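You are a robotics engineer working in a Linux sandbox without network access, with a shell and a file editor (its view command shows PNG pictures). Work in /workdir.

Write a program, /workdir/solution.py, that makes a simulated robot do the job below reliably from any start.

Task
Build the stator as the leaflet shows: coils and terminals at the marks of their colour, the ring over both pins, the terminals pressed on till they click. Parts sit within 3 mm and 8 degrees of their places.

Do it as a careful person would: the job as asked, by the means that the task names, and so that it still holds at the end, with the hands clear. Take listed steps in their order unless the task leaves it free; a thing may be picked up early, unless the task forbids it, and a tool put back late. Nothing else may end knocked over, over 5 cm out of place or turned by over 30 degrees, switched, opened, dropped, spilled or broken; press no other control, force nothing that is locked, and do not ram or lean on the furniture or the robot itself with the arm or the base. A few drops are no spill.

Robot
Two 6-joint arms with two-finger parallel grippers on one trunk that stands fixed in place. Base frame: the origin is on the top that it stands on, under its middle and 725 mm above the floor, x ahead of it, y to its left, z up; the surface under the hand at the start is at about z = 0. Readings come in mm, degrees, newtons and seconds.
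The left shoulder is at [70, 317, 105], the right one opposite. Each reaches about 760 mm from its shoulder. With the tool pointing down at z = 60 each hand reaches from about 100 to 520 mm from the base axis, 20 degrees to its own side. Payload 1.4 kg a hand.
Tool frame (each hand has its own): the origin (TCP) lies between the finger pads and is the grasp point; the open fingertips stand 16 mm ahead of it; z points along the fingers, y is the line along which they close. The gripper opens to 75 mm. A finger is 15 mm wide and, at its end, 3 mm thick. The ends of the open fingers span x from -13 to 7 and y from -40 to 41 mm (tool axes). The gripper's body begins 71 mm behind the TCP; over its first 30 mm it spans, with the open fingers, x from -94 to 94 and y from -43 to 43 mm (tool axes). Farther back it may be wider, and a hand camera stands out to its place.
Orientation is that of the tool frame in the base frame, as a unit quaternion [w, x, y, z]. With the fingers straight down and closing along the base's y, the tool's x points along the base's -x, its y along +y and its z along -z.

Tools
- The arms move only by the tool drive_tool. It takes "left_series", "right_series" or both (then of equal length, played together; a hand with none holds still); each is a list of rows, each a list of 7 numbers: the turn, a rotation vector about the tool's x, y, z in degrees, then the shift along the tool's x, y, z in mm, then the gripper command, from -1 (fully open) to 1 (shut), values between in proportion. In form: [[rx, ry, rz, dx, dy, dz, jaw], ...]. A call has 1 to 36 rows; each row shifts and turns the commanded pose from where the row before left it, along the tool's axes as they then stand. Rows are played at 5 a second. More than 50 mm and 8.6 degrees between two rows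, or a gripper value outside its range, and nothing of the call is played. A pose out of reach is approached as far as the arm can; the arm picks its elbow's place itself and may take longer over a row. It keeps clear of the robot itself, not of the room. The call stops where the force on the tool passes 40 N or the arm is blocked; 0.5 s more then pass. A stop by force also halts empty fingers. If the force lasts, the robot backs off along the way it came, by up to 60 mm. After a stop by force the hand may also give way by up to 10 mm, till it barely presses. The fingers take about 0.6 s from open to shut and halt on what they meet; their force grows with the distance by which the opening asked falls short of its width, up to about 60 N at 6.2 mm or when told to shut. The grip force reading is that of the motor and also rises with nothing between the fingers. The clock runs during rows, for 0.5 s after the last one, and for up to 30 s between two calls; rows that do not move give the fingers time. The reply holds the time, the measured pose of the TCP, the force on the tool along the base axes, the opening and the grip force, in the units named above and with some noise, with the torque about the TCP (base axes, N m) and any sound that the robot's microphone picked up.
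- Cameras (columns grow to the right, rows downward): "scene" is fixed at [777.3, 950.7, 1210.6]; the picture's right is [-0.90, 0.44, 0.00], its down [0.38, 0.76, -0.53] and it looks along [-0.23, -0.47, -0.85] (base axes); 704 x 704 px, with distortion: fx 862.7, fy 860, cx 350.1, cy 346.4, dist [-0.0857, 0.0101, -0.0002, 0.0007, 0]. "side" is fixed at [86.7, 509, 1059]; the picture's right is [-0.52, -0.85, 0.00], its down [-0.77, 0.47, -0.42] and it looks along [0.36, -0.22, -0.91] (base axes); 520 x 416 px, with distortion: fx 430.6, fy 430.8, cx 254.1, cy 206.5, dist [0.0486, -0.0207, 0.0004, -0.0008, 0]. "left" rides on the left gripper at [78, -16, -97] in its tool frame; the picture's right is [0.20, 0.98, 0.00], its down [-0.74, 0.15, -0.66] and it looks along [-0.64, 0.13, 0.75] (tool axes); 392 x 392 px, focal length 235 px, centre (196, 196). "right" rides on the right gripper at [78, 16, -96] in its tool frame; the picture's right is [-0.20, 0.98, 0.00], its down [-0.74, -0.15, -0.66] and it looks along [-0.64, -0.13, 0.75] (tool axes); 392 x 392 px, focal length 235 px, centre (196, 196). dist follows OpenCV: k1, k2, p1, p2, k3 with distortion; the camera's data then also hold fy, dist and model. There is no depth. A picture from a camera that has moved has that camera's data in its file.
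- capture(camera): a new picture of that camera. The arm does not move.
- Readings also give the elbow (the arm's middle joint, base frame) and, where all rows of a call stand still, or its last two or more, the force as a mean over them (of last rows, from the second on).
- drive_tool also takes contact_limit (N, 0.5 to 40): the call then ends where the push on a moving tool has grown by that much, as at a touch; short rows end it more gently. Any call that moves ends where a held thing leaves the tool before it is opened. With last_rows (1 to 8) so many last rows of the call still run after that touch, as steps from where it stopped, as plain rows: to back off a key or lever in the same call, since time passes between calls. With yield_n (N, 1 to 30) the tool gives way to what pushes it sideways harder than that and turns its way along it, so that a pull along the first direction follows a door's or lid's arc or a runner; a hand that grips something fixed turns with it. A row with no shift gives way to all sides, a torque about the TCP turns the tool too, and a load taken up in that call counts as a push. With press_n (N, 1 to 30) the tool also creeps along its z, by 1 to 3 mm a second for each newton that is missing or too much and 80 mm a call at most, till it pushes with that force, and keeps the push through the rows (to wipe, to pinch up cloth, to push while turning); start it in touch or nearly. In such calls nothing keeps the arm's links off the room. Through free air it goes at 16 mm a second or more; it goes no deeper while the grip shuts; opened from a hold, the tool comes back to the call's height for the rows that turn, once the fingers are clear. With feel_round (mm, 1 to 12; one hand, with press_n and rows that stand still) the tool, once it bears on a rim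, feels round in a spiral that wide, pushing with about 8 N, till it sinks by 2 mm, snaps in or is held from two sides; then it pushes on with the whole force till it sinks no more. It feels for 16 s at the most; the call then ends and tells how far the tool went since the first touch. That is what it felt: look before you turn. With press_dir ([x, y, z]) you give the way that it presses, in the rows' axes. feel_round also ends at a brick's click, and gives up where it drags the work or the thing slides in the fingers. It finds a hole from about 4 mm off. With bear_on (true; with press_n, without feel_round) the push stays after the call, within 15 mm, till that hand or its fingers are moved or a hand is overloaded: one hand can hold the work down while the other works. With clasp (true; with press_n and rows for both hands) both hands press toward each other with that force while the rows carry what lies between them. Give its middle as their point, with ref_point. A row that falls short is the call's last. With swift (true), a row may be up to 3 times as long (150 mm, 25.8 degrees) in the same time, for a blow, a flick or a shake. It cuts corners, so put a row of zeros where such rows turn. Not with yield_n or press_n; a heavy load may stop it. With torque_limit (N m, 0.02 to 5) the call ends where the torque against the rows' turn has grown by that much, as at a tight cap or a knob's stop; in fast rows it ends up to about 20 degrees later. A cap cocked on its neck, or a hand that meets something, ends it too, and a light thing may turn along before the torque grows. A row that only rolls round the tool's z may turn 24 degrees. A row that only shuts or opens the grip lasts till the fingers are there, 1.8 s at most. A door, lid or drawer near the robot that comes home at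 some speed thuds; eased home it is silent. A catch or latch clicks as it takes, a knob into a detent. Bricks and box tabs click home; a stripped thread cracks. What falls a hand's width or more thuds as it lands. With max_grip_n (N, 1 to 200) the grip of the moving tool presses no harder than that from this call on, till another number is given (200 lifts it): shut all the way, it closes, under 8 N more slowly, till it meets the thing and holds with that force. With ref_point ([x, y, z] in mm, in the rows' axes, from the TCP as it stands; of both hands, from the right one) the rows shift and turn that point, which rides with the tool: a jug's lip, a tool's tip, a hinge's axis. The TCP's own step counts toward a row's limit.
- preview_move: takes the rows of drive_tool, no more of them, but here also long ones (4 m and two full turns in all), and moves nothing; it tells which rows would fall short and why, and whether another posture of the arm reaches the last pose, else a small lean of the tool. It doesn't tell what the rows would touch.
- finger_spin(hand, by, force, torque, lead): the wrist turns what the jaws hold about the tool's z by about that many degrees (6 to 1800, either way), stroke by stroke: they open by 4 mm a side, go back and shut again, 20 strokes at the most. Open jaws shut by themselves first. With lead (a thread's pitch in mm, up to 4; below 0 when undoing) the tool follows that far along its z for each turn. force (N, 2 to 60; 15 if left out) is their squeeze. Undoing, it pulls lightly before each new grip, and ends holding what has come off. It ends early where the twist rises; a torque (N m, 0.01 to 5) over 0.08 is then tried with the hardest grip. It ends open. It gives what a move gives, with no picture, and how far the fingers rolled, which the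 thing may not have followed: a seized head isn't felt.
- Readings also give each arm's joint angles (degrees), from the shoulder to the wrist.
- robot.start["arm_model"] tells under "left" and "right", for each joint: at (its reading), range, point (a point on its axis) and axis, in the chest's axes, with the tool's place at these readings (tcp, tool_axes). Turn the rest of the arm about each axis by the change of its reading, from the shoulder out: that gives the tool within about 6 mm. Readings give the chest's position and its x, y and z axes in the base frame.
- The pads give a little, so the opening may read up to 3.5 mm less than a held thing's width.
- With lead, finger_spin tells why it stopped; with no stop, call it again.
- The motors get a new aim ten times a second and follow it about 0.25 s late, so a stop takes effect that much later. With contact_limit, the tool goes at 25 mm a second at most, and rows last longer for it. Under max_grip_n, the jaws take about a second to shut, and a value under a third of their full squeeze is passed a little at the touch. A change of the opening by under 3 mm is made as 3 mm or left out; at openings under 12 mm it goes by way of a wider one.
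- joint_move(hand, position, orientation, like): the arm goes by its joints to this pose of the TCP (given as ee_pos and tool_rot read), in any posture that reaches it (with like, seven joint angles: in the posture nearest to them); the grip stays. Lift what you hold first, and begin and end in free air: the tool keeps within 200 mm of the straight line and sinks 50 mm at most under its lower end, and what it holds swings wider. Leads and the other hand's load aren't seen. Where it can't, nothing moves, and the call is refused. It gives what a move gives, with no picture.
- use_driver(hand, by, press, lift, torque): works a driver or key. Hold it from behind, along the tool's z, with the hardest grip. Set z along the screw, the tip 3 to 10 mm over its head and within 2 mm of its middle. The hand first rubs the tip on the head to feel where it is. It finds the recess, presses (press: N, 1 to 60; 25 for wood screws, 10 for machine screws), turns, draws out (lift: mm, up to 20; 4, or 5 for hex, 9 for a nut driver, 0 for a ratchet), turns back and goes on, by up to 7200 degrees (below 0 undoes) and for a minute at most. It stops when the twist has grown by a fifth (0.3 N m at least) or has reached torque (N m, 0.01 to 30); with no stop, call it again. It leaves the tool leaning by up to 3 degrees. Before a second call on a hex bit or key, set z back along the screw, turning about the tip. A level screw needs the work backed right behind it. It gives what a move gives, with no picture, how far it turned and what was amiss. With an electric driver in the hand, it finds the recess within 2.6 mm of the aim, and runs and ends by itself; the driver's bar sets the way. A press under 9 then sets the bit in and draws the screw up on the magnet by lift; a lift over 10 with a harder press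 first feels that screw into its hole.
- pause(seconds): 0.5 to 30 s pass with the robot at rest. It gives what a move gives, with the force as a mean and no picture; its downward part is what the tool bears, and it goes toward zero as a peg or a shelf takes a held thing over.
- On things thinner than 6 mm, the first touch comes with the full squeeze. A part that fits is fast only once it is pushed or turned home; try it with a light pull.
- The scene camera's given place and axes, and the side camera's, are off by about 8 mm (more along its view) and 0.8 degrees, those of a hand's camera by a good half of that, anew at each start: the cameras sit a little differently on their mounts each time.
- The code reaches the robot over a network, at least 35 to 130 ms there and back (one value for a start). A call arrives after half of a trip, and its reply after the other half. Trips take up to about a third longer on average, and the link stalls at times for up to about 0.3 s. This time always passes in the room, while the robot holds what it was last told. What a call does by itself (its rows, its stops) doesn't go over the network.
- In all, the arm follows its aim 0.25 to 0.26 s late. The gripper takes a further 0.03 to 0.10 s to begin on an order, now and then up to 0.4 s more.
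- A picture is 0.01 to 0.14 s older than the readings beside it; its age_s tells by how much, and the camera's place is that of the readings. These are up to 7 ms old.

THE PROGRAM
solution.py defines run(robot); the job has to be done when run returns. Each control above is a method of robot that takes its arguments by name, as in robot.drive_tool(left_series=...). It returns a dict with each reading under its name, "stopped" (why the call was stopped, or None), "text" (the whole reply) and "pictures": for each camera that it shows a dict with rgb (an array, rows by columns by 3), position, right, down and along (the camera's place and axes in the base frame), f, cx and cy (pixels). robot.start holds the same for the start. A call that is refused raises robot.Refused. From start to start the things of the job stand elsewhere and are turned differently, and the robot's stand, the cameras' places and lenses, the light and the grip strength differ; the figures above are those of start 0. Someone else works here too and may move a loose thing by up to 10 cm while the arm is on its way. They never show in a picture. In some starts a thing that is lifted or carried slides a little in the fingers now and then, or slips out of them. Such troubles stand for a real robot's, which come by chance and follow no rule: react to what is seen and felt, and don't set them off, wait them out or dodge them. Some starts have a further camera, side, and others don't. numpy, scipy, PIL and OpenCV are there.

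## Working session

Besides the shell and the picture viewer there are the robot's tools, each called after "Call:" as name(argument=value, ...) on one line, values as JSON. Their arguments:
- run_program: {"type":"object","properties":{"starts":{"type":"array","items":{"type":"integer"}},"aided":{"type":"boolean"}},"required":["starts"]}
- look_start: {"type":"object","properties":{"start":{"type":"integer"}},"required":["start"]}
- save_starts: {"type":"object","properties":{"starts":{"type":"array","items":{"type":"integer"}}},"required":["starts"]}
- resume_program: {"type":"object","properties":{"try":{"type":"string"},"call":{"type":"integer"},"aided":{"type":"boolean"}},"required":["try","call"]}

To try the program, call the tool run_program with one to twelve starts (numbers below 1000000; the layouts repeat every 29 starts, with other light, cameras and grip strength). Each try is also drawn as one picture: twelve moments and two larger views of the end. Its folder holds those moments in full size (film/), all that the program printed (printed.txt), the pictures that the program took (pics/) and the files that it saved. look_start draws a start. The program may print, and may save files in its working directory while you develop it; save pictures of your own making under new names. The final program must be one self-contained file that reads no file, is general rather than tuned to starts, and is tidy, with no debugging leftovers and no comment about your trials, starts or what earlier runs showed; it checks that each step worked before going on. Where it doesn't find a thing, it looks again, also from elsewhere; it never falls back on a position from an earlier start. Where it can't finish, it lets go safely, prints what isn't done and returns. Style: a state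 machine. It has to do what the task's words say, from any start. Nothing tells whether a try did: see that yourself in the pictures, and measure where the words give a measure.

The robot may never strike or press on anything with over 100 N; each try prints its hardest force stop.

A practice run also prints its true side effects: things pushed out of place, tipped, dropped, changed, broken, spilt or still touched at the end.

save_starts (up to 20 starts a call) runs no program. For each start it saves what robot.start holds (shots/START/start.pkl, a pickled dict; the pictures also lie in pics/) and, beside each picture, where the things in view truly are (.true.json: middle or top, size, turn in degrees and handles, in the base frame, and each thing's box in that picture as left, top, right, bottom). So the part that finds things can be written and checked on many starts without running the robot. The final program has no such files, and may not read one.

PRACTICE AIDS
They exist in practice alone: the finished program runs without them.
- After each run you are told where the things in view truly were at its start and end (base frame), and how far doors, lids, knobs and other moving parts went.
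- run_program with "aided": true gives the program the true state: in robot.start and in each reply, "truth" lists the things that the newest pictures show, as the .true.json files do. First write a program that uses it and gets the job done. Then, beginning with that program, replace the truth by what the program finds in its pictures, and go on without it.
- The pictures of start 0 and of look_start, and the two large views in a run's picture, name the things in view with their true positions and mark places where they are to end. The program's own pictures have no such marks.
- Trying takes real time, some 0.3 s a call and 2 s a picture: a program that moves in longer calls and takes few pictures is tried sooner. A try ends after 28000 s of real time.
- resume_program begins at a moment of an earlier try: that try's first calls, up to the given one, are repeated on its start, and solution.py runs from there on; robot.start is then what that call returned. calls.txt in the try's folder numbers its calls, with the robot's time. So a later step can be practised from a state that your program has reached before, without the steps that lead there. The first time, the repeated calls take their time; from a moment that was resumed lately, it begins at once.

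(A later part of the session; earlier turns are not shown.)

View /workdir/v/a.png

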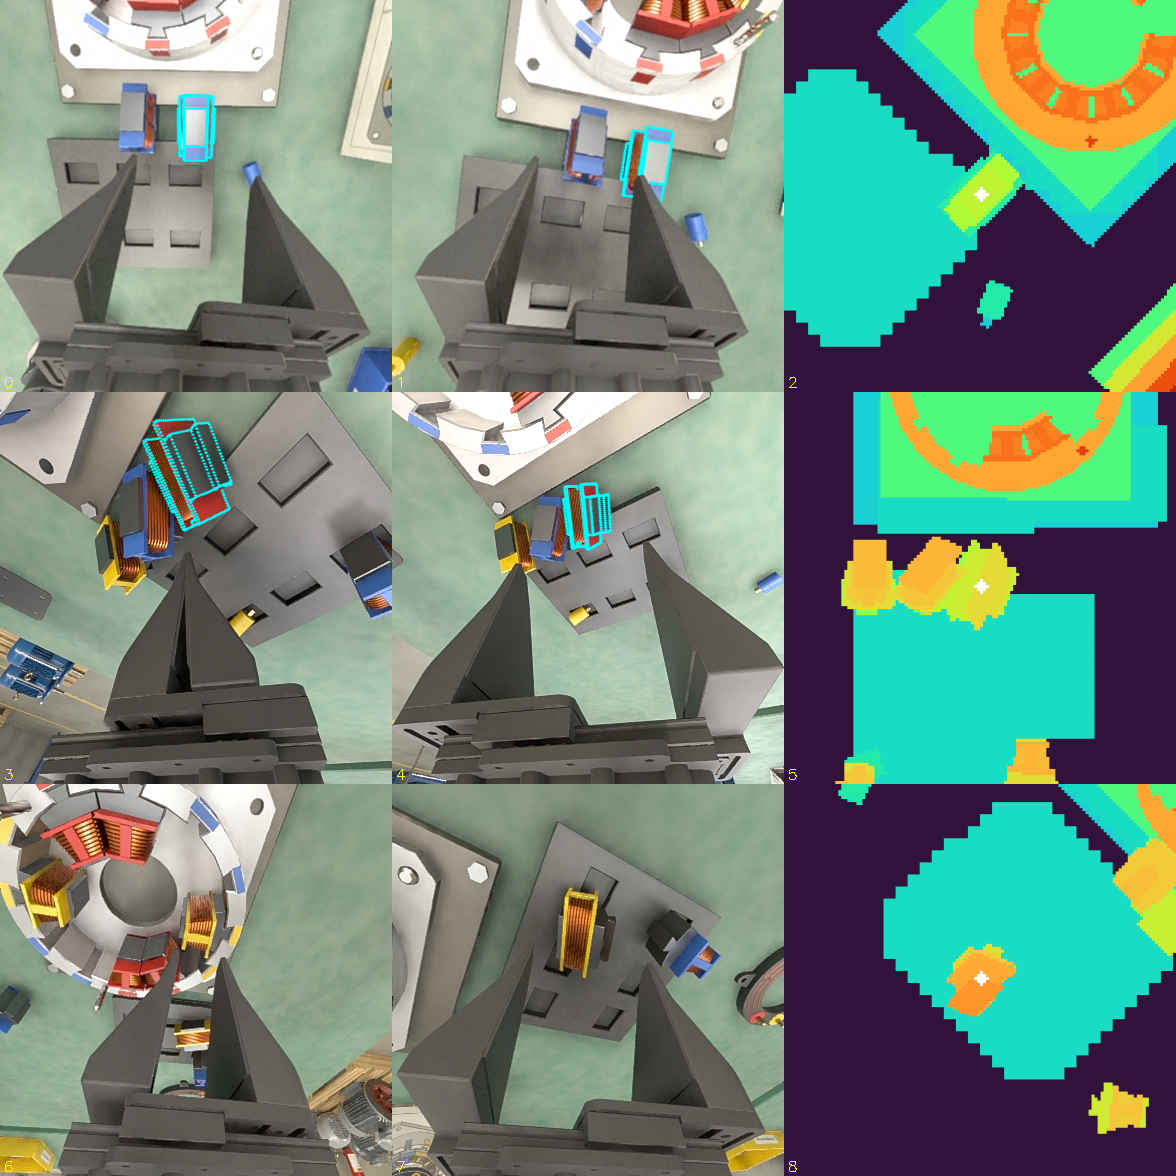

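```bash
cd /workdir; wc -l src/*.py; cat src/a_geometry.py src/b_shape.py src/c_models.py
```

```text
    91 src/a_geometry.py
    82 src/b_shape.py
   101 src/c_models.py
   256 src/d_view.py
    67 src/e_kinematics.py
   165 src/f_arm.py
   257 src/g_finding.py
   151 src/h_world.py
   308 src/i_planning.py
   315 src/j_worker.py
   465 src/k_job.py
  2258 total
"""Builds the stator: twelve coils into the housing, the ring over its pins, three terminals onto the ring.

Lengths are in mm and angles in degrees. A pose is a 4 x 4 matrix, in the base frame unless said otherwise.
"""
import copy
import heapq
import itertools
import re
from contextlib import suppress
from dataclasses import dataclass, replace
from functools import cached_property, lru_cache

import cv2
import numpy as np
from scipy.optimize import least_squares
from scipy.spatial import ConvexHull
from scipy.spatial.transform import Rotation

# ---------------------------------------------------------------------------------------------- geometry

X, Y, Z = np.eye(3)
norm = np.linalg.norm


def turn(vector):
    """The pose that turns by a rotation vector."""
    pose = np.eye(4)
    pose[:3, :3] = cv2.Rodrigues(np.radians(np.asarray(vector, float)))[0]
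    return pose


def shift(vector):
    pose = np.eye(4)
    pose[:3, 3] = vector
    return pose


def inverse(pose):
    return np.linalg.inv(pose)


def apply(pose, points):
    return np.asarray(points, float) @ pose[:3, :3].T + pose[:3, 3]


def rotation_vector(pose):
    return Rotation.from_matrix(pose[:3, :3]).as_rotvec(degrees=True)


def nudge(pose, step):
    """Shifts a pose by step[:3] and turns it about its own origin by step[3:], both in the outer axes."""
    result = turn(step[3:]) @ pose
    result[:3, 3] = pose[:3, 3] + step[:3]
    return result


def difference(pose, origin):
    """The step that nudges origin into pose."""
    return np.r_[pose[:3, 3] - origin[:3, 3], rotation_vector(pose @ inverse(origin))]


def between(start, end, share):
    return nudge(start, share * difference(end, start))


def raised(pose, height):
    return shift(height * Z) @ pose


def bearing(vector):
    return np.degrees(np.arctan2(vector[1], vector[0]))


def polar(radius, angle, z=0.0):
    return np.array([radius * np.cos(np.radians(angle)), radius * np.sin(np.radians(angle)), z])


def angle_between(a, b):
    return np.degrees(np.arccos(np.clip(a @ b / norm(a) / norm(b), -1, 1)))


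def wrap(angle):
    return (angle + 180) % 360 - 180


def ramp(value, zero, one):
    return np.clip((value - zero) / (one - zero), 0, 1)


def grid(*axes):
    return np.stack(np.meshgrid(*axes), -1).astype(float)
# ---------------------------------------------------------------------------------------------- shapes

RED, YELLOW, BLUE, COPPER, GREY, DARK, BRASS, TABLE, NOTHING = range(9)
COLOURS = {RED: "red", YELLOW: "yellow", BLUE: "blue"}


class Shape:
    """A rigid body made of convex blocks, each given by its corners and its material."""

    def __init__(self, blocks, spacing=1.5):
        self.blocks = [(np.asarray(corners, float), material) for corners, material in blocks]
        self.spacing = spacing
        self.materials = np.array([material for _, material in blocks])
        self.corners = np.vstack([corners for corners, _ in self.blocks])
        self.radius = norm(self.corners, axis=1).max()
        self.hulls = [ConvexHull(corners) for corners, _ in self.blocks]
        faces = [np.unique(hull.equations.round(4) + 0.0, axis=0) for hull in self.hulls]
        most = max(map(len, faces))
        self.planes = np.array([np.resize(planes, (most, 4)) for planes in faces], np.float32)
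        self.middles = np.array([(corners.min(0) + corners.max(0)) / 2 for corners, _ in self.blocks])
        self.radii = np.array([norm(corners - middle, axis=1).max() for (corners, _), middle in zip(self.blocks, self.middles)])

    @cached_property
    def edges(self):
        """Points along the edges that lie in no other block, with the edge's direction, its faces' normals and its material."""
        rows = []
        for (corners, material), hull in zip(self.blocks, self.hulls):
            for face, neighbours in enumerate(hull.neighbors):
                for opposite, other in enumerate(neighbours):
                    normals = hull.equations[[face, other], :3]
                    if other > face and normals[0] @ normals[1] < 0.9999:
                        a, b = corners[np.delete(hull.simplices[face], opposite)]
                        count = max(1, round(norm(b - a) / self.spacing))
                        rows += [[a + (b - a) * (k + 0.5) / count, (b - a) / norm(b - a), *normals, [material] * 3] for k in range(count)]
        rows = np.array(rows)
        return rows[self.distance(rows[:, 0]) > -0.05]

    def distance(self, points):
        """How far the points lie outside the body at least; below zero inside it."""
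        heights = points.astype(np.float32) @ self.planes[..., :3].reshape(-1, 3).T + self.planes[..., 3].ravel()
        return heights.reshape(len(points), *self.planes.shape[:2]).max(2).min(1)

    def cast(self, origin, rays):
        """Range, material and normal where each unit ray first meets the body."""
        ranges, materials, normals = np.full(len(rays), np.inf), np.full(len(rays), NOTHING), np.zeros((len(rays), 3))
        offsets = self.middles - origin
        ray, block = np.nonzero(rays @ offsets.T > np.sqrt(np.maximum((offsets ** 2).sum(1) - self.radii ** 2, 0)))
        planes = self.planes[block]
        slope = np.einsum("nfk,nk->nf", planes[..., :3], rays[ray].astype(np.float32))
        slope[slope == 0] = 1e-9
        crossing = -(self.planes[..., :3] @ origin + self.planes[..., 3]).astype(np.float32)[block] / slope
        entries = np.where(slope < 0, crossing, -np.inf)
        entry = entries.max(1)
        hits = np.flatnonzero((entry > 0) & (entry < np.where(slope > 0, crossing, np.inf).min(1)))
        hits = hits[np.argsort(-entry[hits])]
        ranges[ray[hits]] = entry[hits]
        materials[ray[hits]] = self.materials[block[hits]]
        normals[ray[hits]] = planes[hits, entries[hits].argmax(1), :3]
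        return ranges, materials, normals


def prism(outline, low, high):
    return [[x, y, z] for x, y in outline for z in (low, high)]


def box(x0, x1, y0, y1, z0, z1):
    return prism(itertools.product((x0, x1), (y0, y1)), z0, z1)


def mirrored(outline):
    """An outline together with its mirror image in y; points on the axis are kept once."""
    return [*outline, *((x, -y) for x, y in outline if y)]


def cylinder(radius, low, high, centre=(0, 0), sides=16):
    return prism([polar(radius, 360 * k / sides)[:2] + centre[:2] for k in range(sides)], low, high)


def annulus(inner, outer, low, high, material, sides=36):
    angles = np.linspace(0, 360, sides + 1)
    return [(prism([polar(radius, angle)[:2] for radius in (inner, outer) for angle in pair], low, high), material)
            for pair in zip(angles, angles[1:])]
# ---------------------------------------------------------------------------------------------- the parts

FLOOR, RIM, COIL_TOP, PIN_TOP, RING_TOP, POST_TOP = 20.0, 59.0, 71.0, 85.0, 82.7, 97.0
SOCKET_DEPTH = 12.0
PINS = (-15, -135)
POSTS = {RED: 50, YELLOW: 90, BLUE: 130}


def slot_colour(slot):
    return slot // 2 % 3


def turned_blocks(angle, blocks):
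    return [(apply(turn(angle * Z), corners), material) for corners, material in blocks]


@lru_cache(None)
def housing_shape():
    """Its origin is on the table under its middle; x points to the first red mark."""
    def wall(outline):
        return prism(outline(0), FLOOR, RIM - 0.9) + [[x, y, RIM] for x, y in outline(0.9)], GREY

    def flank(side):
        return wall(lambda cut: [(65.5 + 0.7 * cut, side * (3.9 + cut)), (70.4 + cut, side * (6.4 + 1.3 * cut)), (77.05, side * 8.2),
                                 polar(77.5, side * 15)[:2], polar(65.8 + cut, side * 15)[:2]])

    back = wall(lambda cut: mirrored([(70.4 + cut, 6.4 + 1.3 * cut), (77.05, 8.2), (77.5, 0)]))
    blocks = annulus(30.3, 72, 10, FLOOR, GREY, 24)
    for slot in range(12):
        mark = box(71.9, 76.9, -7.95, 7.95, RIM - 1, RIM + 0.3), slot_colour(slot)
        blocks += turned_blocks(30 * slot, [flank(1), flank(-1), back, mark])
    return Shape(blocks, 2.5)


@lru_cache(None)
def labels_shape():
    """The marks run on down the housing's outside."""
    return Shape([block for slot in range(12) for block in turned_blocks(30 * slot, [(box(76, 78.5, -9, 9, RIM - 19, RIM - 2), slot_colour(slot))])])


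@lru_cache(None)
def pins_shape():
    return Shape([(cylinder(2.4, RIM, PIN_TOP - 2, polar(71.5, angle), 8) + cylinder(1.4, RIM, PIN_TOP, polar(71.5, angle), 8), GREY)
                  for angle in PINS])


@lru_cache(None)
def coil_shape(colour):
    """x points to the dovetail and z to the end with the rib."""
    winding = [[x, y * (half - cut), z * height] for x, half in ((-12.5, 8), (2.1, 12)) for cut, height in ((0, 17), (5, 22.5))
               for y in (-1, 1) for z in (-1, 1)]
    return Shape([(box(-14.5, -12.5, -9.65, 9.65, -25.5, 25.5), colour), (box(2.1, 4.1, -14.4, 14.4, -25.5, 25.5), colour),
                  (box(-12.5, 2.1, -2.75, 2.75, 22.5, 25.5), colour), (winding, COPPER),
                  (box(-17.5, -14.5, -8.9, 8.9, -16, 13.2), GREY),
                  (prism(mirrored([(4.1, 14.7), (10.4, 16.3), (12.5, 3.2)]), -16, 13.2), GREY),
                  (prism(mirrored([(12.5, 3.2), (17.5, 5.6)]), -16, 13.2), GREY)])


@lru_cache(None)
def ring_shape():
    """Its origin is in the middle of its underside, and its axes are the housing's when it is in place."""
    outside = [polar(7, angle)[:2] + [71.5, 0] for angle in range(-90, 91, 30)] + [(58, y) for y in np.linspace(9.4, -9.4, 5)]
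    hole = [polar(3.2, angle)[:2] + [71.5, 0] for angle in range(-90, 270, 30)]
    ear = [(prism([outside[k - 1], outside[k], hole[k - 1], hole[k]], 0, 5.7), GREY) for k in range(12)]
    top = RING_TOP - COIL_TOP
    blocks = annulus(40.1, 62, 0, top, GREY, 48) + [block for angle in PINS for block in turned_blocks(angle, ear)]
    for colour, angle in POSTS.items():
        blocks += [(cylinder(9.25, top - 1, top + 0.4, polar(51, angle)), colour),
                   (cylinder(2.5, top, POST_TOP - COIL_TOP, polar(51, angle), 8), BRASS)]
    return Shape(blocks, 2.0)


@lru_cache(None)
def terminal_shape(colour):
    """z points from the socket's mouth to the brass tip."""
    return Shape([(cylinder(7.6, -14, 7.1, sides=20), colour), (cylinder(2.2, 7.1, 14, sides=8), BRASS),
                  (cylinder(2.8, -14.02, -13, sides=12), BRASS)], 1.2)


@lru_cache(200)
def finger_shape(width):
    """Both fingers in the tool frame. A level gives z, the front and back x, and the inner and outer y."""
    levels = [(16, 6.5, -5.35, 0, 2.94), (-10, 6.6, -28.4, 0.74, 7.47), (-25, 6.8, -40.5, 1.77, 13.4), (-45, 6.3, -65, 3.2, 22.4)]
    blocks = []
    for side in (-1, 1):
        cuts = [[[x, side * (width / 2 + y), level[0]] for x in level[1:3] for y in level[3:]] for level in levels]
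        blocks += [(lower + upper, DARK) for lower, upper in zip(cuts, cuts[1:])]
    return Shape(blocks)


@lru_cache(None)
def gripper_shape():
    """What carries the fingers."""
    return Shape([(box(-94, 8, -46, 46, -101, -66), DARK), (box(-80, 8, -62, 62, -66, -45), DARK)])


@lru_cache(None)
def leaflet_shape(margin=0):
    """Its origin is in the middle of its foot, and x points to the reader."""
    section = ((margin, 0), (margin - 150, 260 + margin), (-190 - margin, 0))
    return Shape([([[x, y, z] for x, z in section for y in (-208 - margin, 208 + margin)], DARK)])
```

```bash
cd /workdir; cat src/i_planning.py
```

```text
# ---------------------------------------------------------------------------------------------- planning


def skin(corners, spacing):
    """Points along the edges of a block."""
    return Shape([(corners, DARK)], spacing).edges[:, 0]


def tube(start, end, radius):
    start, end = np.array(start, float), np.array(end, float)
    across = np.linalg.svd([end - start])[2][1:]
    rim = np.array([polar(radius, angle)[:2] for angle in range(0, 360, 45)]) @ across
    return (np.linspace(start, end, int(norm(end - start) / 22) + 2)[:, None] + rim).reshape(-1, 3)


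@lru_cache(None)
def tip_points(width):
    return np.vstack([skin(corners, 3) for corners, _ in finger_shape(width).blocks[::3]])


@lru_cache(None)
def hand_points(width):
    """The hand without its fingertips, with the camera on its stalk on either side."""
    fins = [skin(corners, 10) for index, (corners, _) in enumerate(finger_shape(width).blocks) if index % 3]
    heels = [skin(box(-92, 8, side * width / 2, side * (width / 2 + 25), -70, -51), 14) for side in (-1, 1)]
    return np.vstack([*fins, *heels, skin(box(-96, 14, -46, 46, -101, -64), 14), tube([-44, 0, -100], [-44, 0, -190], 34),
                      tube([-10, 0, -135], [70, 0, -105], 14), tube([78, -30, -100], [78, 30, -100], 20)])


LINK_POINTS = {2: tube([0, 0, 0], [245, 0, 60], 40), 3: tube([0, 0, 20], [0, 0, -95], 40)}

# The robot keeps balls about its hand (middle and radius in the left tool's frame) off the cores of its foot, shoulder and upper arm
# (middle and half size in their own frames).
HAND_BALLS = np.array([[78, -16, -122, 57], [0, 37, -4, 49], [0, -40, 1, 45], [-3, 51, -61, 52], [-6, -43, -58, 60], [-53, 0, -66, 101]])
BODY_CORES = np.array([[[1, -1, -94], [4, 73, 31]], [[4, -4, -2], [24, 0, 7]], [[-8, 5, 146], [17, 0, 134]]])


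def self_depth(arm, joints, load=None):
    """How deep the hand and the points of its load dip into the arm's own room; barred postures count as such too."""
    links, mirror = link_poses(arm.base, joints), [1, np.sign(arm.base[1]), 1]
    balls = np.c_[HAND_BALLS[:, :3] * mirror, HAND_BALLS[:, 3]]
    balls = balls if load is None else np.vstack([balls, np.c_[load, np.full(len(load), 40)]])
    depths = [20 - 4 * norm((joints - barred) * [1, 1, 1, 0.5, 0.5, 0.3], axis=-1) for barred in arm.barred]
    for frame, (middle, half) in zip((shift(arm.base), *links), BODY_CORES):
        poses = shift(-middle * mirror) @ inverse(frame) @ links[-1] @ TOOL
        local = balls[:, :3] @ np.swapaxes(poses[..., :3, :3], -1, -2) + poses[..., None, :3, 3]
        depths.append((balls[:, 3] - norm((abs(local) - half).clip(0), axis=-1)).max(-1))
    return np.max(depths, 0)


def arm_depth(arm, obstacles, joints, width, level):
    """How deep the arm without its fingertips dips into the obstacles."""
    links = link_poses(arm.base, joints)
    depths = [obstacles.depth(links[link], own, 3) + 10 for link, own in LINK_POINTS.items()]
    return np.max([*depths, obstacles.depth(arm.hand_pose(joints), hand_points(round(width)), level) + 3 * level], 0)


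def front_points(width, load):
    return np.vstack([tip_points(round(width))[::3], *([] if load is None else [load])])


def travel_depths(arm, obstacles, joints, width, load):
    """How deep the arm and the points of its load dip into each of the margins that are kept in travel, along the last axis."""
    hand, links, front, rest = arm.hand_pose(joints), link_poses(arm.base, joints), front_points(width, load), hand_points(round(width))
    depths = [obstacles.depth(hand, points, level) + 14 for points in (front, rest) for level in (1, 2, 3)]
    depths += [obstacles.depth(links[link], own, 3) + 14 for link, own in LINK_POINTS.items()]
    return np.stack([*depths, self_depth(arm, joints, load) + 18], -1)


def flying_height(arm, joints, width, load):
    upward = arm.hand_pose(joints)[..., 2, :]
    return (upward[..., :3] @ front_points(width, load).T).min(-1) + upward[..., 3]


# A height that clears even the parts that aren't known, and the shoulder, elbow and wrist angles of some high postures.
CRUISE = 68
FOLDS = np.array([[-14, 106, 84], [4, 88, 84], [-15, 85, 70], [-10, 60, 80]])


def plan_path(arm, obstacles, goal, width, load, leeway):
    """A path of joint angles to the goal that is as clear as its ends but for the leeway, or None."""
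    start = arm.aim
    ends = np.array([start, goal])
    end_depths, end_heights = travel_depths(arm, obstacles, ends, width, load).clip(0), flying_height(arm, ends, width, load)
    end_places = arm.hand_pose(ends)[:, None, :2, 3]

    @lru_cache(None)
    def clear(a, b):
        line = np.linspace(stops[a], stops[b], int(abs(stops[b] - stops[a]) @ [0.7, 0.7, 0.7, 0.5, 0.5, 0.2]) + 2)
        slopes = end_heights[:, None] + 0.5 * norm(arm.hand_pose(line)[:, :2, 3] - end_places, axis=-1) - 5
        return ((flying_height(arm, line, width, load) > slopes.min(0).clip(None, CRUISE)).all()
                and (travel_depths(arm, obstacles, line, width, load) < np.maximum(end_depths[0] * (a == 0), end_depths[1] * (b == 1)) + leeway).all())

    def lifted(joints):
        straight = [arm.joints_for(raised(arm.hand_pose(joints), height)) for height in (25, 55, 90)]
        return straight + [joints - [0, *lift, 0, 0] for lift in ([4, 2, 0], [10, 4, -4], [18, 8, -5])]

    stops = [start, goal, *lifted(start), *lifted(goal)]
    stops += [np.array([end[0], *fold, 0, roll]) for end in (start, goal) for fold in FOLDS for roll in (end[5], (start[5] + goal[5]) / 2)]
    stops = stops[:2] + [joints for joints in stops[2:] if slack(joints) > 1]
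    queue, done = [(0, 0, [0])], set()
    while queue:
        _, length, path = heapq.heappop(queue)
        last = path[-1]
        if last not in done and (last == 0 or clear(path[-2], last)):
            if last == 1:
                return [stops[index] for index in path[1:]]
            done.add(last)
            for index in set(range(len(stops))) - done:
                step, rest = (norm((stops[index] - stops[other]) * [1, 1, 1, 1, 1, 0.5]) for other in (last, 1))
                heapq.heappush(queue, (length + step + 3 + rest, length + step + 3, path + [index]))
    return None


@dataclass(eq=False)
class Grasp:
    """The hand's pose in a part's frame, the part's width there, and what speaks against it."""
    pose: np.ndarray
    width: float
    cost: float
    final: bool

    @property
    def opening(self):
        return round(self.width + 14)


def pinches(point, closing, towards, leans, depth, width, cost=0.0, final=()):
    """Grasps that shut along closing on a point, depth from the fingertips; they point at towards, leaned about closing."""
    grasps = []
    for lean, flip in itertools.product(leans, (1, -1)):
        pose = shift(point)
        along = apply(turn(lean * np.array(closing)), towards)
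        pose[:3, :3] = np.transpose([np.cross(flip * np.array(closing), along), flip * np.array(closing), along])
        grasps.append(Grasp(pose @ shift([-0.6, 0, depth - 16]), width, cost, lean in final))
    return grasps


@lru_cache(None)
def grasps_of(kind):
    if kind == "terminal":
        return (pinches([0, 0, 0.5], Y, -Z, (0, 12), 4.5, 15, final=(0, 12))
                + pinches([0, 0, 0.5], Y, -Z, (45, 50, 55, 65, 75, 90, 105, 115, 125, 135), 3.5, 15)
                + pinches([0, 0, 0], Z, -X, (0,), 4, 28, 2))
    if kind == "ring":
        return [grasp for angle in range(-240, 91, 15) if not 30 < angle % 360 < 150
                for grasp in pinches(polar(51, angle, 6.5), polar(1, angle), -Z, (0, -15, 15, -28, 28, -40, 40), 4, 22,
                                     abs(angle + 75) / 40, (0, -15, 15) if abs(angle + 75) < 50 else ())]
    around = range(-180, 180, 15)
    return (pinches([-5.2, 0, 21.5], X, -Z, range(-60, 61, 10), 5, 18.6, final=(-10, 0, 10))
            + pinches([3.1, 0, 20.5], Y, -Z, range(-40, 41, 10), 5, 28.8, 1.5)
            + pinches([0, 0, 4], X, -Z, [lean for lean in around if 40 < abs(lean) < 140], 5, 35, 1)
            + pinches([9, 0, 4], Y, -Z, [lean for lean in around if 40 < abs(lean) < 140], 5, 32.6, 1)
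            + pinches([-5.2, 0, -21.5], X, Z, range(-45, 46, 15), 4, 18.6, 1))


HOVER = 32


def grasp_costs(arm, obstacles, poses, grasps, spare=14):
    """What it costs to have each grasp on a part in each pose, with the fingers spare mm wider; infinite where it can't be."""
    hands = poses[:, None] @ np.array([grasp.pose for grasp in grasps])
    leans = np.degrees(np.arccos(np.clip(-hands[..., 2, 2], -1, 1)))
    costs = (leans / 35) ** 2 + 20 * ramp(abs(hands[..., 2, 1]), 0.3, 0.7) + [grasp.cost for grasp in grasps]
    costs[(leans > 80) | (abs(hands[..., 2, 1]) > 0.7)] = np.inf
    some = np.isfinite(costs)
    joints, room, crowding = np.zeros((*costs.shape, 6)), np.zeros(costs.shape), np.zeros(costs.shape)
    joints[some], hovering = arm.joints_for(hands[some]), arm.joints_for(raised(hands[some], HOVER))
    room[some] = np.minimum(slack(joints[some]), slack(hovering) + 1)
    crowding[some] = np.maximum(self_depth(arm, joints[some]), self_depth(arm, hovering))
    costs += np.where((room > 3) & (crowding < 8), ramp(room, 10, 3) + 10 * ramp(crowding, -25, 8) ** 3, np.inf)
    widths = np.array([round(grasp.width + spare) for grasp in grasps])
    for width in set(widths):
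        some = np.isfinite(costs) & (widths == width)
        if some.any():
            tips = [obstacles.depth(hands[some], tip_points(width), level) for level in (0, 1, 2)]
            rest = [arm_depth(arm, obstacles, joints[some], width, level) for level in (1, 2)]
            costs[some] += np.where((tips[0] > 1) | (rest[0] > 0), np.inf, 2 * (tips[1] > 1) + 0.5 * (tips[2] > 1) + 3 * (rest[1] > 0))
    return costs


@dataclass
class Move:
    """Take a part with a grasp, the hand at a pose, and bring it to the goal of that index, or else to a stop on the way."""
    grasp: Grasp
    hand: np.ndarray
    pose: np.ndarray
    goal: int
    cost: float


def handiness(world, arm, obstacles, part):
    """For each cell of the bench, the room that a part has there, its distance from the arm, and how handy the place is."""
    reach = norm(world.cells[..., :2] - arm.base[:2], axis=-1)
    standing = cv2.resize(obstacles.maps[0], reach.shape[::-1], interpolation=cv2.INTER_AREA) > 1
    room = GROUND_CELL * cv2.distanceTransform(world.bare() & ~standing, cv2.DIST_L2, 5) - (80 if part.kind == "ring" else 26)
    return room, reach, np.minimum(room, 70) + np.minimum(world.inland(), 180) / 3 - abs(reach - 320) / 5


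def free_spots(world, arm, obstacles, part, count=6):
    """Bare places within easy reach where a part can be set down, spread over the bench."""
    room, reach, merit = handiness(world, arm, obstacles, part)
    swing = np.degrees(np.arctan2(*(world.cells[..., k] - arm.base[k] for k in (1, 0))))
    merit -= norm(world.cells - world.housing[:3, 3], axis=-1) / 12
    merit[(room < 10) | (reach < 200) | (reach > 480) | (abs(swing) > 125)] = -np.inf
    spots = []
    while len(spots) < count and np.isfinite(merit.max()):
        spots.append(world.cells.reshape(-1, 3)[merit.argmax()])
        merit[norm(world.cells - spots[-1], axis=-1) < 70] = -np.inf
    return spots


def plan_move(world, arm, part, goals, detours=True, favourite=None):
    """The first move of the cheapest way, with two stops at most, to bring a part to one of the goal poses; or None."""
    obstacles, grasps = Obstacles(world, part), grasps_of(part.kind)
    alike = part.pose @ spin(2, np.arange(0, 360, 10.0) if part.kind == "terminal" else np.zeros(1))
    starts = grasp_costs(arm, obstacles, alike, grasps)
    hands = alike[:, None] @ np.array([grasp.pose for grasp in grasps])
    starts += np.arccos(np.clip(hands[..., :3, 0] @ arm.pose[:3, 0], -1, 1)) / 20
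    start = starts.min(0) + [1.5 * (part.failed_grasps.count(grasp) - (grasp is favourite)) for grasp in grasps]
    ends = grasp_costs(arm, obstacles, goals, grasps, 5) + [0 if grasp.final else np.inf for grasp in grasps]
    goal, grasp = np.unravel_index((start + ends).argmin(), ends.shape)
    pose, cost = goals[goal], start[grasp] + ends[goal, grasp]
    spots = free_spots(world, arm, obstacles, part) if detours and cost > 5 and np.isfinite(start.min()) else []
    if spots:
        ups = {"coil": [Z, *([] if part.pose[2, 2] > 0.9 else [part.pose[2, :3], X])], "terminal": [[0.16, 0, 1], X], "ring": [Z]}[part.kind]
        stops = np.array([[resting(part.shape, up, spot, range(0, 360, 20)) for spot in spots] for up in ups])
        leaving = grasp_costs(arm, obstacles, stops.reshape(-1, 4, 4), grasps) + 2
        taking = leaving.reshape(*stops.shape[:3], -1).copy()
        if part.kind == "terminal":
            taking[0] = taking[0].min(1, keepdims=True)
        taking = taking.reshape(leaving.shape)
        onward = (taking + ends.min(0)).min(1)
        onward = np.minimum(onward, (taking + (leaving + onward[:, None]).min(0)).min(1))
        totals = start + leaving + onward[:, None]
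        if totals.min() < cost:
            stop, grasp = np.unravel_index(totals.argmin(), totals.shape)
            goal, pose, cost = None, stops.reshape(-1, 4, 4)[stop], totals.min()
    return Move(grasps[grasp], hands[starts[:, grasp].argmin(), grasp], pose, goal, cost) if np.isfinite(cost) else None


def plan_rest(world, arm, part, grasp):
    """A move that sets the held part down on a bare place, or None."""
    obstacles = Obstacles(world, part)
    ups = [up for group in RESTS[part.kind] for up in group] + [part.pose[2, :3] * [1, 1, 0]] * (part.kind == "terminal")
    stops = [resting(part.shape, up, spot, range(0, 360, 20)) for spot in free_spots(world, arm, obstacles, part) for up in ups if norm(up) > 0.5]
    if stops:
        stops = np.vstack(stops)
        costs = grasp_costs(arm, obstacles, stops, [grasp], 6)[:, 0] + 2 * (1 - stops[:, 2, 2])
        if np.isfinite(costs.min()):
            return Move(grasp, None, stops[costs.argmin()], None, costs.min())
    return None


RAKES = np.array([turn(yaw * Z) @ turn(-lean * Y) @ turn(roll * Z) @ FLIP @ shift([-0.6, 0, -16])
                  for lean in (*range(-20, 30, 10), *range(30, 67, 4)) for roll in range(-90, 91, 30) for yaw in (-10, 0, 10)])


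def plan_stroke(arm, obstacles, others, part, stroke):
    """The hand's pose behind a part from which the shut fingertips can make the stroke, or None."""
    away = -stroke / norm(stroke)
    crest = part.place * [1, 1, 0] - 40 * (part.kind == "ring") * away
    steps = np.arange(4, 41, 3)
    hands = np.vstack([shift(crest + step * away) @ turn(bearing(part.place - arm.base) * Z) @ RAKES for step in steps])
    hands[:, 2, 3] += obstacles.depth(hands, tip_points(0), 1).clip(0) + 3.5
    tips, shifts = (hands @ [0.6, 0, 16, 1])[:, 2], np.array([shift(share * stroke) for share in (0, 0.5, 1)])
    joints = arm.joints_for(shifts[:, None] @ hands)
    keep = (slack(joints).min(0) > 1.5) & (self_depth(arm, joints).max(0) < -4) & (tips < apply(part.pose, part.shape.middles)[:, 2].min() + 11)
    if keep.any():
        keep[keep] = (arm_depth(arm, obstacles, joints[0, keep], 0, 1) < 0) & (arm_depth(arm, others, joints[1:, keep], 0, 1).max(0) < 0)
    costs = np.where(keep, tips + abs(np.repeat(steps, len(RAKES)) - 26) / 12 + 6 * (1 + hands[:, 2, 2]), np.inf)
    return hands[costs.argmin()] if keep.any() else None


def plan_drag(world, arm, part):
    """The hand's pose and the stroke that rake a part to a handier place, or None."""
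    obstacles, others = Obstacles(world), Obstacles(world, part)
    _, reach, merit = handiness(world, arm, others, part)
    merit -= 2 * (abs(reach - 350) - 130).clip(0)
    strokes = []
    for angle in bearing(part.place - arm.base) + np.arange(0, 360, 15):
        steps = np.array([polar(length, angle) for length in range(20, 121 if part.kind == "ring" else 71, 10)])
        depths = others.depth(np.array([shift(step) @ part.pose for step in steps]), part.shape.edges[::6, 0], 1)
        steps = steps[:np.argmax(np.r_[depths, 99] > 5)]
        if len(steps):
            gains = at_cells(merit, part.place + steps) - at_cells(merit, part.place)
            strokes += [(gains.max(), steps[gains.argmax()])] if gains.max() > 0 else []
    for _, stroke in sorted(strokes, key=lambda item: -item[0]):
        hand = plan_stroke(arm, obstacles, others, part, stroke)
        if hand is not None:
            return hand, stroke
    return None


def slot_pose(slot, lift=0.0):
    """A coil's pose in the housing's frame."""
    return turn(30 * slot * Z) @ shift([52.6, 0, FLOOR + 25.5 + lift])


def post_pose(colour, lift=0.0):
    """A terminal's pose in the ring's frame."""
    return shift(polar(51, POSTS[colour], POST_TOP - COIL_TOP + 2 + lift))


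def idle_blocks(arm):
    links = link_poses(arm.base, arm.aim)
    points = {0: tube([0, 0, -105], [10, 0, 0], 48), 1: tube([0, 0, 0], [0, 0, 264], 42), **LINK_POINTS}
    return [apply(links[link], own) for link, own in points.items()] + [apply(arm.hand_pose(arm.aim), hand_points(40))]
```

```bash
cd /workdir; cat src/j_worker.py
```

```text
# ---------------------------------------------------------------------------------------------- moving and looking

WRISTS = np.array([turn(-lean * Y) @ turn(tilt * X) @ turn(roll * Z) @ FLIP for lean in range(-30, 61, 15)
                   for tilt in range(-40, 41, 20) for roll in range(-105, 106, 30)])
SIGHT = np.array([0, -0.28, 0.96])

# How far a part may lie from where it is thought to be in the fingers: shifts and turns in the tool's axes.
HOLD_SPREADS = {"coil": (2, 0.7, 2, 1.5, 6, 1.5), "terminal": (2, 0.7, 0.4, 0.7, 1.5, 0.7), "ring": (4, 2, 3, 3, 6, 4)}


class Trouble(Exception):
    """A step didn't work."""


class Worker:
    """An arm at the bench: it travels, looks, and takes and lets go of parts."""

    def __init__(self, arm, world):
        self.arm, self.world = arm, world
        self.held = None
        self.in_hand, self.hold_quality = np.eye(4), 0.0
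        self.chance = np.random.default_rng(0)

    @property
    def load(self):
        return None if self.held is None else apply(self.in_hand, self.held.shape.edges[::12, 0])

    def drive(self, path, **options):
        stopped = self.arm.drive(path, **options)
        if stopped:
            note("STOPPED", stopped[:110], self.arm.read("ft_force"))
        if self.held and (self.arm.width < 8 or "left the tool" in (stopped or "")):
            part, self.held = self.held, None
            part.pose = self.arm.pose @ self.in_hand
            self.world.lose(part)
            raise Trouble(f"the {part} has slipped out")
        return stopped

    def travel(self, goal):
        arm, obstacles = self.arm, Obstacles(self.world, self.held)
        if not slack(goal) > -1:
            raise Trouble("a pose is out of reach")
        arm.anchor()
        for leeway in (1, 1, 4, 8):
            path, barred = plan_path(arm, obstacles, goal, arm.span, self.load, leeway), len(arm.barred)
            if path and not self.drive(path + [goal]):
                return
            if path and len(arm.barred) == barred:
                raise Trouble("the arm was stopped on its way")
        raise Trouble("there is no clear way")

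    def within_reach(self, pose):
        """The hand's pose, leaned about the foot of what it holds as little as keeps the joints off their stops."""
        points = apply(pose, front_points(self.arm.span, self.load) if self.held is None else self.load)
        foot, axis = np.r_[points.mean(0)[:2], points[:, 2].min()], polar(1, bearing(pose[:3, 3] - self.arm.base) + 90)
        poses = np.array([shift(foot) @ turn(lean * axis) @ shift(-foot) @ pose for lean in sorted(range(-15, 16), key=abs)])
        return poses[np.minimum(slack(self.arm.joints_for(poses)), 1.5).argmax()]

    def travel_to(self, pose):
        self.travel(self.arm.joints_for(self.within_reach(pose)))

    def look(self):
        view = self.arm.look()
        if self.held:
            self.held.pose = view.hand @ self.in_hand
        return view

    def viewpoints(self, point, distance):
        """The clear postures in which the camera sees a point from that far, and the side from which it does in each."""
        arm, obstacles = self.arm, Obstacles(self.world, self.held)
        hands = shift(point) @ turn(bearing(point - arm.base) * Z) @ WRISTS @ shift(-apply(arm.eye, distance * SIGHT))
        joints, towards = arm.joints_for(hands), (hands @ arm.eye)[:, :3, 3] - point
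        keep = (slack(joints) > 3) & (towards[:, 2] > 0.3 * distance) & (flying_height(arm, joints, arm.span, self.load) > CRUISE)
        if keep.any():
            sight_line = apply(arm.eye, np.linspace(20, distance - 70, 12)[:, None] * SIGHT)
            keep[keep] = ((travel_depths(arm, obstacles, joints[keep], arm.span, self.load).max(-1) < 0)
                          & (obstacles.depth(hands[keep], sight_line, 2) < 0))
        return joints[keep], towards[keep] / distance

    def look_at(self, point, distance, side=Z):
        """Takes a picture of a point, or of the nearest that can be, from about that far and from about that side."""
        if not self.held:
            self.arm.open_to(70)
        options, handy = [], self.arm.base * [1, 1, 0] + polar(320, bearing(point - self.arm.base), point[2])
        for target in np.linspace(point, handy, 7):
            for factor in (0.75, 1, 1.25, 1.55, 1.9) * (not options):
                for joints, towards in zip(*self.viewpoints(target, factor * distance)):
                    cost = norm(joints - self.arm.aim) / 80 + (8 if side is Z else 25) * (1 - towards @ side) + 4 * abs(np.log(factor))
                    options.append((joints, cost + self.chance.uniform(0, 0.6)))
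        if not options:
            raise Trouble("the camera can't get there")
        self.travel(min(options, key=lambda option: option[1])[0])
        return self.look()

    def some_side(self, attempt):
        """The side from which to look: from above, but every other time aslant, since a face may glare or be hidden."""
        return polar(0.5, self.chance.uniform(0, 360), 0.87) if attempt % 2 else Z

    def see_housing(self, view, sigma=(8, 8, 8, 2, 2, 2), reaches=(5, 3, 2, 1.5)):
        """The housing's pose by a view, or None."""
        view = view.among([(part.shape, part.pose) for part in self.world.parts])
        guess = self.world.housing
        for search in (False, True):
            if search:
                pose = find_housing(view, guess[:2, 3] - 170, guess[:2, 3] + 170)[1]
                guess = pose @ turn(180 * Z) if pose[:3, 0] @ guess[:3, 0] < 0 else pose
                sigma, reaches = (15, 15, 15, 4, 4, 4), (7, 5, 3, 2, 1.5)
            pose, share, length = fit_pose([(view, housing_shape())], guess, sigma, reaches)
            if share > 0.3 and length > 150 and colour_agreement(view, housing_shape(), pose) > 0.4:
                return pose
        return None

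    def see_ring(self, view, ring, housing):
        """The pose of the ring on the housing by a view; it has some play on its pins."""
        view = view.among([(part.shape, part.pose) for part in self.world.parts if part.kind == "terminal"])
        place = housing @ shift(COIL_TOP * Z)
        found = refined(view, replace(ring, pose=place), (1, 1, 1, 0.5, 0.5, 1), (3, 2, 1.5))
        other = seek_ring(view, place)
        note("ring", found.quality, other.quality, difference(other.pose, place))
        if other.sure and other.quality > 1.3 * found.quality and norm(other.place[:2] - place[:2, 3]) > 2.5:
            ring.pose, ring.placed, ring.detail = self.world.housing @ inverse(housing) @ other.pose, False, 0.0
            raise Trouble("the ring has left its place")
        return found.pose if found.sure else place

    def learn(self, view, housing):
        """Takes a sighting of the housing into the arm's calibration."""
        self.arm.sightings.append((view.joints, inverse(view.pose) @ housing))
        self.world.housing = self.arm.calibrate(self.world.housing)
        self.arm.placed(view)

    def line(self, pose, mm=12, shake=False, **options):
        """Moves the hand straight to a pose. Returns why it stopped early, or None."""
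        arm, pose = self.arm, self.within_reach(pose)
        start = arm.hand_pose(arm.aim)
        count = int(norm(pose[:3, 3] - start[:3, 3]) / mm) + 1
        path = list(arm.joints_for(np.array([between(start, pose, (row + 1) / count) for row in range(count)])))
        if not slack(np.array(path)).min() > -2:
            raise Trouble("a pose is out of reach")
        return self.drive(path[:-1] + shaken(path[-1]) if shake else path, **options)

    def lift(self, height, **options):
        """Moves the hand straight up or down, as far as the arm allows."""
        arm = self.arm
        steps = np.linspace(0, height, int(abs(height) / 8) + 2)[1:]
        path = arm.joints_for(np.array([raised(arm.hand_pose(arm.aim), step) for step in steps]))
        self.drive(list(itertools.takewhile(lambda joints: slack(joints) > -1, path)) or [arm.aim], **options)

    def settle(self, pose, tolerance=0.9):
        """Brings the hand to a pose in free air, as closely as the joints' friction allows."""
        arm, pose = self.arm, self.within_reach(pose)
        for _ in range(3):
            if self.line(pose, shake=True):
                raise Trouble("the hand was stopped")
            arm.aim, arm.adrift = arm.aim + 0.8 * (arm.joints - arm.aim), True
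            note("  settle", difference(arm.pose, pose))
            if norm(difference(arm.pose, pose)[:3] * [1, 1, 0.5]) < tolerance:
                break

    def lower(self, pose):
        """Lowers the hand to a pose, and makes up for what it falls short."""
        aim = pose
        for _ in range(3):
            stopped = self.line(aim, 6, contact_limit=10)
            gap = difference(pose, self.arm.pose)[:3]
            note("  lower", -gap, self.arm.read("ft_force"))
            if stopped and gap[2] < -4.5:
                raise Trouble("something is under the fingers")
            if stopped or norm(gap * [0.6, 0.6, 1]) < 1.1:
                break
            aim = shift(gap) @ aim

    def inspect(self, view, part):
        self.world.observe(view, part)
        if part not in self.world.parts:
            raise Trouble(f"the {part} isn't where it was")

    def look_closely(self, part):
        self.inspect(self.look_at(part.place, 125 + 1.5 * part.shape.radius, self.some_side(part.failures)), part)

    def hover(self, part, goals):
        """Brings the open hand over a part until the plan for it stands. Returns the move, or None if there is none."""
        arm, move = self.arm, None
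        for attempt in range(6):
            move = plan_move(self.world, arm, part, goals, favourite=move and move.grasp)
            if move is None:
                return None
            gap = difference(raised(move.hand, HOVER), arm.hand_pose(arm.aim))
            note("take", part, part.place, part.pose[2, :3], bearing(part.pose[:3, 0]), part.quality, part.evidence, "grasp", grasps_of(part.kind).index(move.grasp), move.goal, move.cost, gap)
            if attempt and norm(gap[:3]) < 12 and norm(gap[3:]) < 14:
                return move
            arm.open_to(move.grasp.opening + 16)
            self.travel_to(raised(move.hand, HOVER))
            self.inspect(self.look(), part)
        raise Trouble(f"the {part} can't be made out")

    def take(self, part, move):
        """Grips a part from the hover and lifts it."""
        arm, grasp = self.arm, move.grasp
        arm.open_to(grasp.opening)
        self.settle(raised(move.hand, 18), 2.5)
        self.lower(move.hand)
        arm.grip(0)
        note("shut", arm.width, arm.read("grasp_force"), arm.read("ft_force"))
        if not -4.5 < arm.width - grasp.width < 2.5:
            self.let_go(grasp.opening)
            raise Trouble(f"the {part} isn't gripped")
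        gap = apply(inverse(arm.pose), move.hand[:3, 3]) * [1, 0, 1]
        self.held, self.in_hand, self.hold_quality = part, shift(gap) @ inverse(grasp.pose), 0.0
        self.lift(HOVER + 8)
        self.check_hold(self.look())
        note("in hand", difference(self.in_hand, inverse(grasp.pose)))

    def check_hold(self, view):
        """Measures how the held part lies in the hand; if it has slid or swung about the fingertips, it is sought more widely."""
        part, own = self.held, view.moved(inverse(view.hand))

        def fitted(pose, spread=1.0, reaches=(6, 4, 2.5, 1.5)):
            return refined(own, replace(part, pose=pose), spread * np.array(HOLD_SPREADS[part.kind]), reaches, 10)

        def outline(pose):
            return own.project(apply(pose, part.shape.corners))

        found = max(fitted(self.in_hand, reaches=(3, 2, 1.5)), fitted(self.in_hand), key=lambda fit: fit.quality)
        turned = right_way_round(own, found, found)
        if turned.pose[:3, 2] @ found.pose[:3, 2] < 0:
            self.in_hand, part.evidence, found = turned.pose, turned.evidence, fitted(turned.pose)
            note("FLIPPED", part.evidence)
        slides = [turn(angle * Y) for angle in (15, -15, 32, -32)] + [shift(5 * way) for way in (Z, X, -X)]
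        slides += [turn(angle * Z) for angle in (4, -4, 8, -8) if part.kind == "ring"]
        for slide in slides:
            other = fitted(shift(10 * Z) @ slide @ shift(-10 * Z) @ self.in_hand, 1.5)
            moved = norm(outline(other.pose) - outline(self.in_hand), axis=1).mean() > 2.5
            found = other if moved and other.quality > max(1.3 * found.quality + 10, 0.55 * self.hold_quality) else found
        note("hold", found.quality, difference(found.pose, self.in_hand), self.arm.width)
        if found.quality:
            self.in_hand, self.hold_quality = found.pose, max(self.hold_quality, found.quality)
        part.pose = view.hand @ self.in_hand

    def correct_range(self, rise):
        """Where a touch has told that the held part is higher than thought, shifts it along the camera's line of sight."""
        ray = self.in_hand[:3, 3] - self.arm.eye[:3, 3]
        self.in_hand = shift(ray * np.clip(rise, -6, 6) / (self.arm.pose[2, :3] @ ray)) @ self.in_hand

    def touch_down(self, pose, beyond):
        """Lowers the hand until it touches, at about that pose. A stop well above it may be the joints' friction."""
        for limit in (5, 8, 12):
            stopped = self.line(raised(pose, -beyond), 3, contact_limit=limit)
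            note("  down", bool(stopped), difference(self.arm.pose, pose))
            if not stopped or self.arm.pose[2, 3] < pose[2, 3] + 3:
                break

    def drag(self, part):
        """Rakes a part away from where it can't be gripped."""
        arm = self.arm
        arm.open_to(0)
        for attempt in range(2):
            plan = plan_drag(self.world, arm, part)
            if plan is None:
                raise Trouble(f"there is no way to take the {part}")
            hand, stroke = plan
            note("drag", part, part.place, stroke, hand[:3, 3], arm.joints_for(hand))
            self.travel_to(raised(hand, HOVER))
            if not attempt:
                self.inspect(self.look(), part)
        self.settle(raised(hand, 22), 2.5)
        self.lower(hand)
        count = int(norm(stroke) / 30) + 1
        for _ in range(count):
            if self.line(shift(stroke / count + (hand - arm.pose)[2, 3] * Z) @ arm.hand_pose(arm.aim), 5, contact_limit=20):
                break
            note("  raked", difference(arm.pose, hand), arm.read("ft_force"))
        self.line(shift(-4 * stroke / norm(stroke) + 4 * Z) @ arm.hand_pose(arm.aim))
        self.lift(HOVER)
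        part.pose, part.detail = shift(stroke) @ part.pose, 0.0
        self.world.observe(self.look_at(part.place - stroke / 4, 170 + part.shape.radius), part)

    def push_down(self, point, force):
        """Presses on a point with the nearly shut fingertips."""
        arm, obstacles = self.arm, Obstacles(self.world)
        hands = shift(point) @ spin(2, np.arange(0, 360, 15.0)) @ FLIP @ shift([-0.6, 0, -16])
        joints = np.nan_to_num(arm.joints_for(hands))
        depths = np.maximum(arm_depth(arm, obstacles, joints, 7, 1), self_depth(arm, joints) + 10).clip(-10)
        hand = hands[(depths + norm(joints - arm.aim, axis=1) / 50 + 100 * (slack(joints) < 4)).argmin()]
        arm.open_to(7)
        self.travel_to(raised(hand, 30))
        self.settle(raised(hand, 12))
        self.touch_down(hand, -1)
        self.press(force, 12)
        note("pushed", difference(arm.pose, hand), arm.clicks)
        self.lift(HOVER + 8)

    def carry(self, pose, **options):
        """Moves the held part straight to a pose."""
        return self.line(pose @ inverse(self.in_hand), **options)

    def press(self, force, rows, **options):
        """Presses straight down for as long as that many rows take, and eases off. Returns why it stopped early, or None."""
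        arm = self.arm
        down = (-arm.pose[2, :3]).tolist()
        stopped = self.drive([arm.aim] * rows, press_n=force, press_dir=down, **options)
        note("  bearing", arm.pose[2, 3], arm.read("ft_force"))
        if force > 5:
            self.drive([arm.aim] * 10, press_n=1, press_dir=down)
            note("  eased", arm.pose[2, 3], arm.read("ft_force"))
        return stopped

    def let_go(self, width):
        """Opens the fingers and lifts them clear."""
        arm = self.arm
        if self.held:
            self.held.pose, self.held = arm.pose @ self.in_hand, None
        arm.grip(width)
        note("  opened", arm.pose[2, 3], arm.read("ft_force"))
        self.lift(HOVER)
        note("  lifted", arm.pose[2, 3])
```

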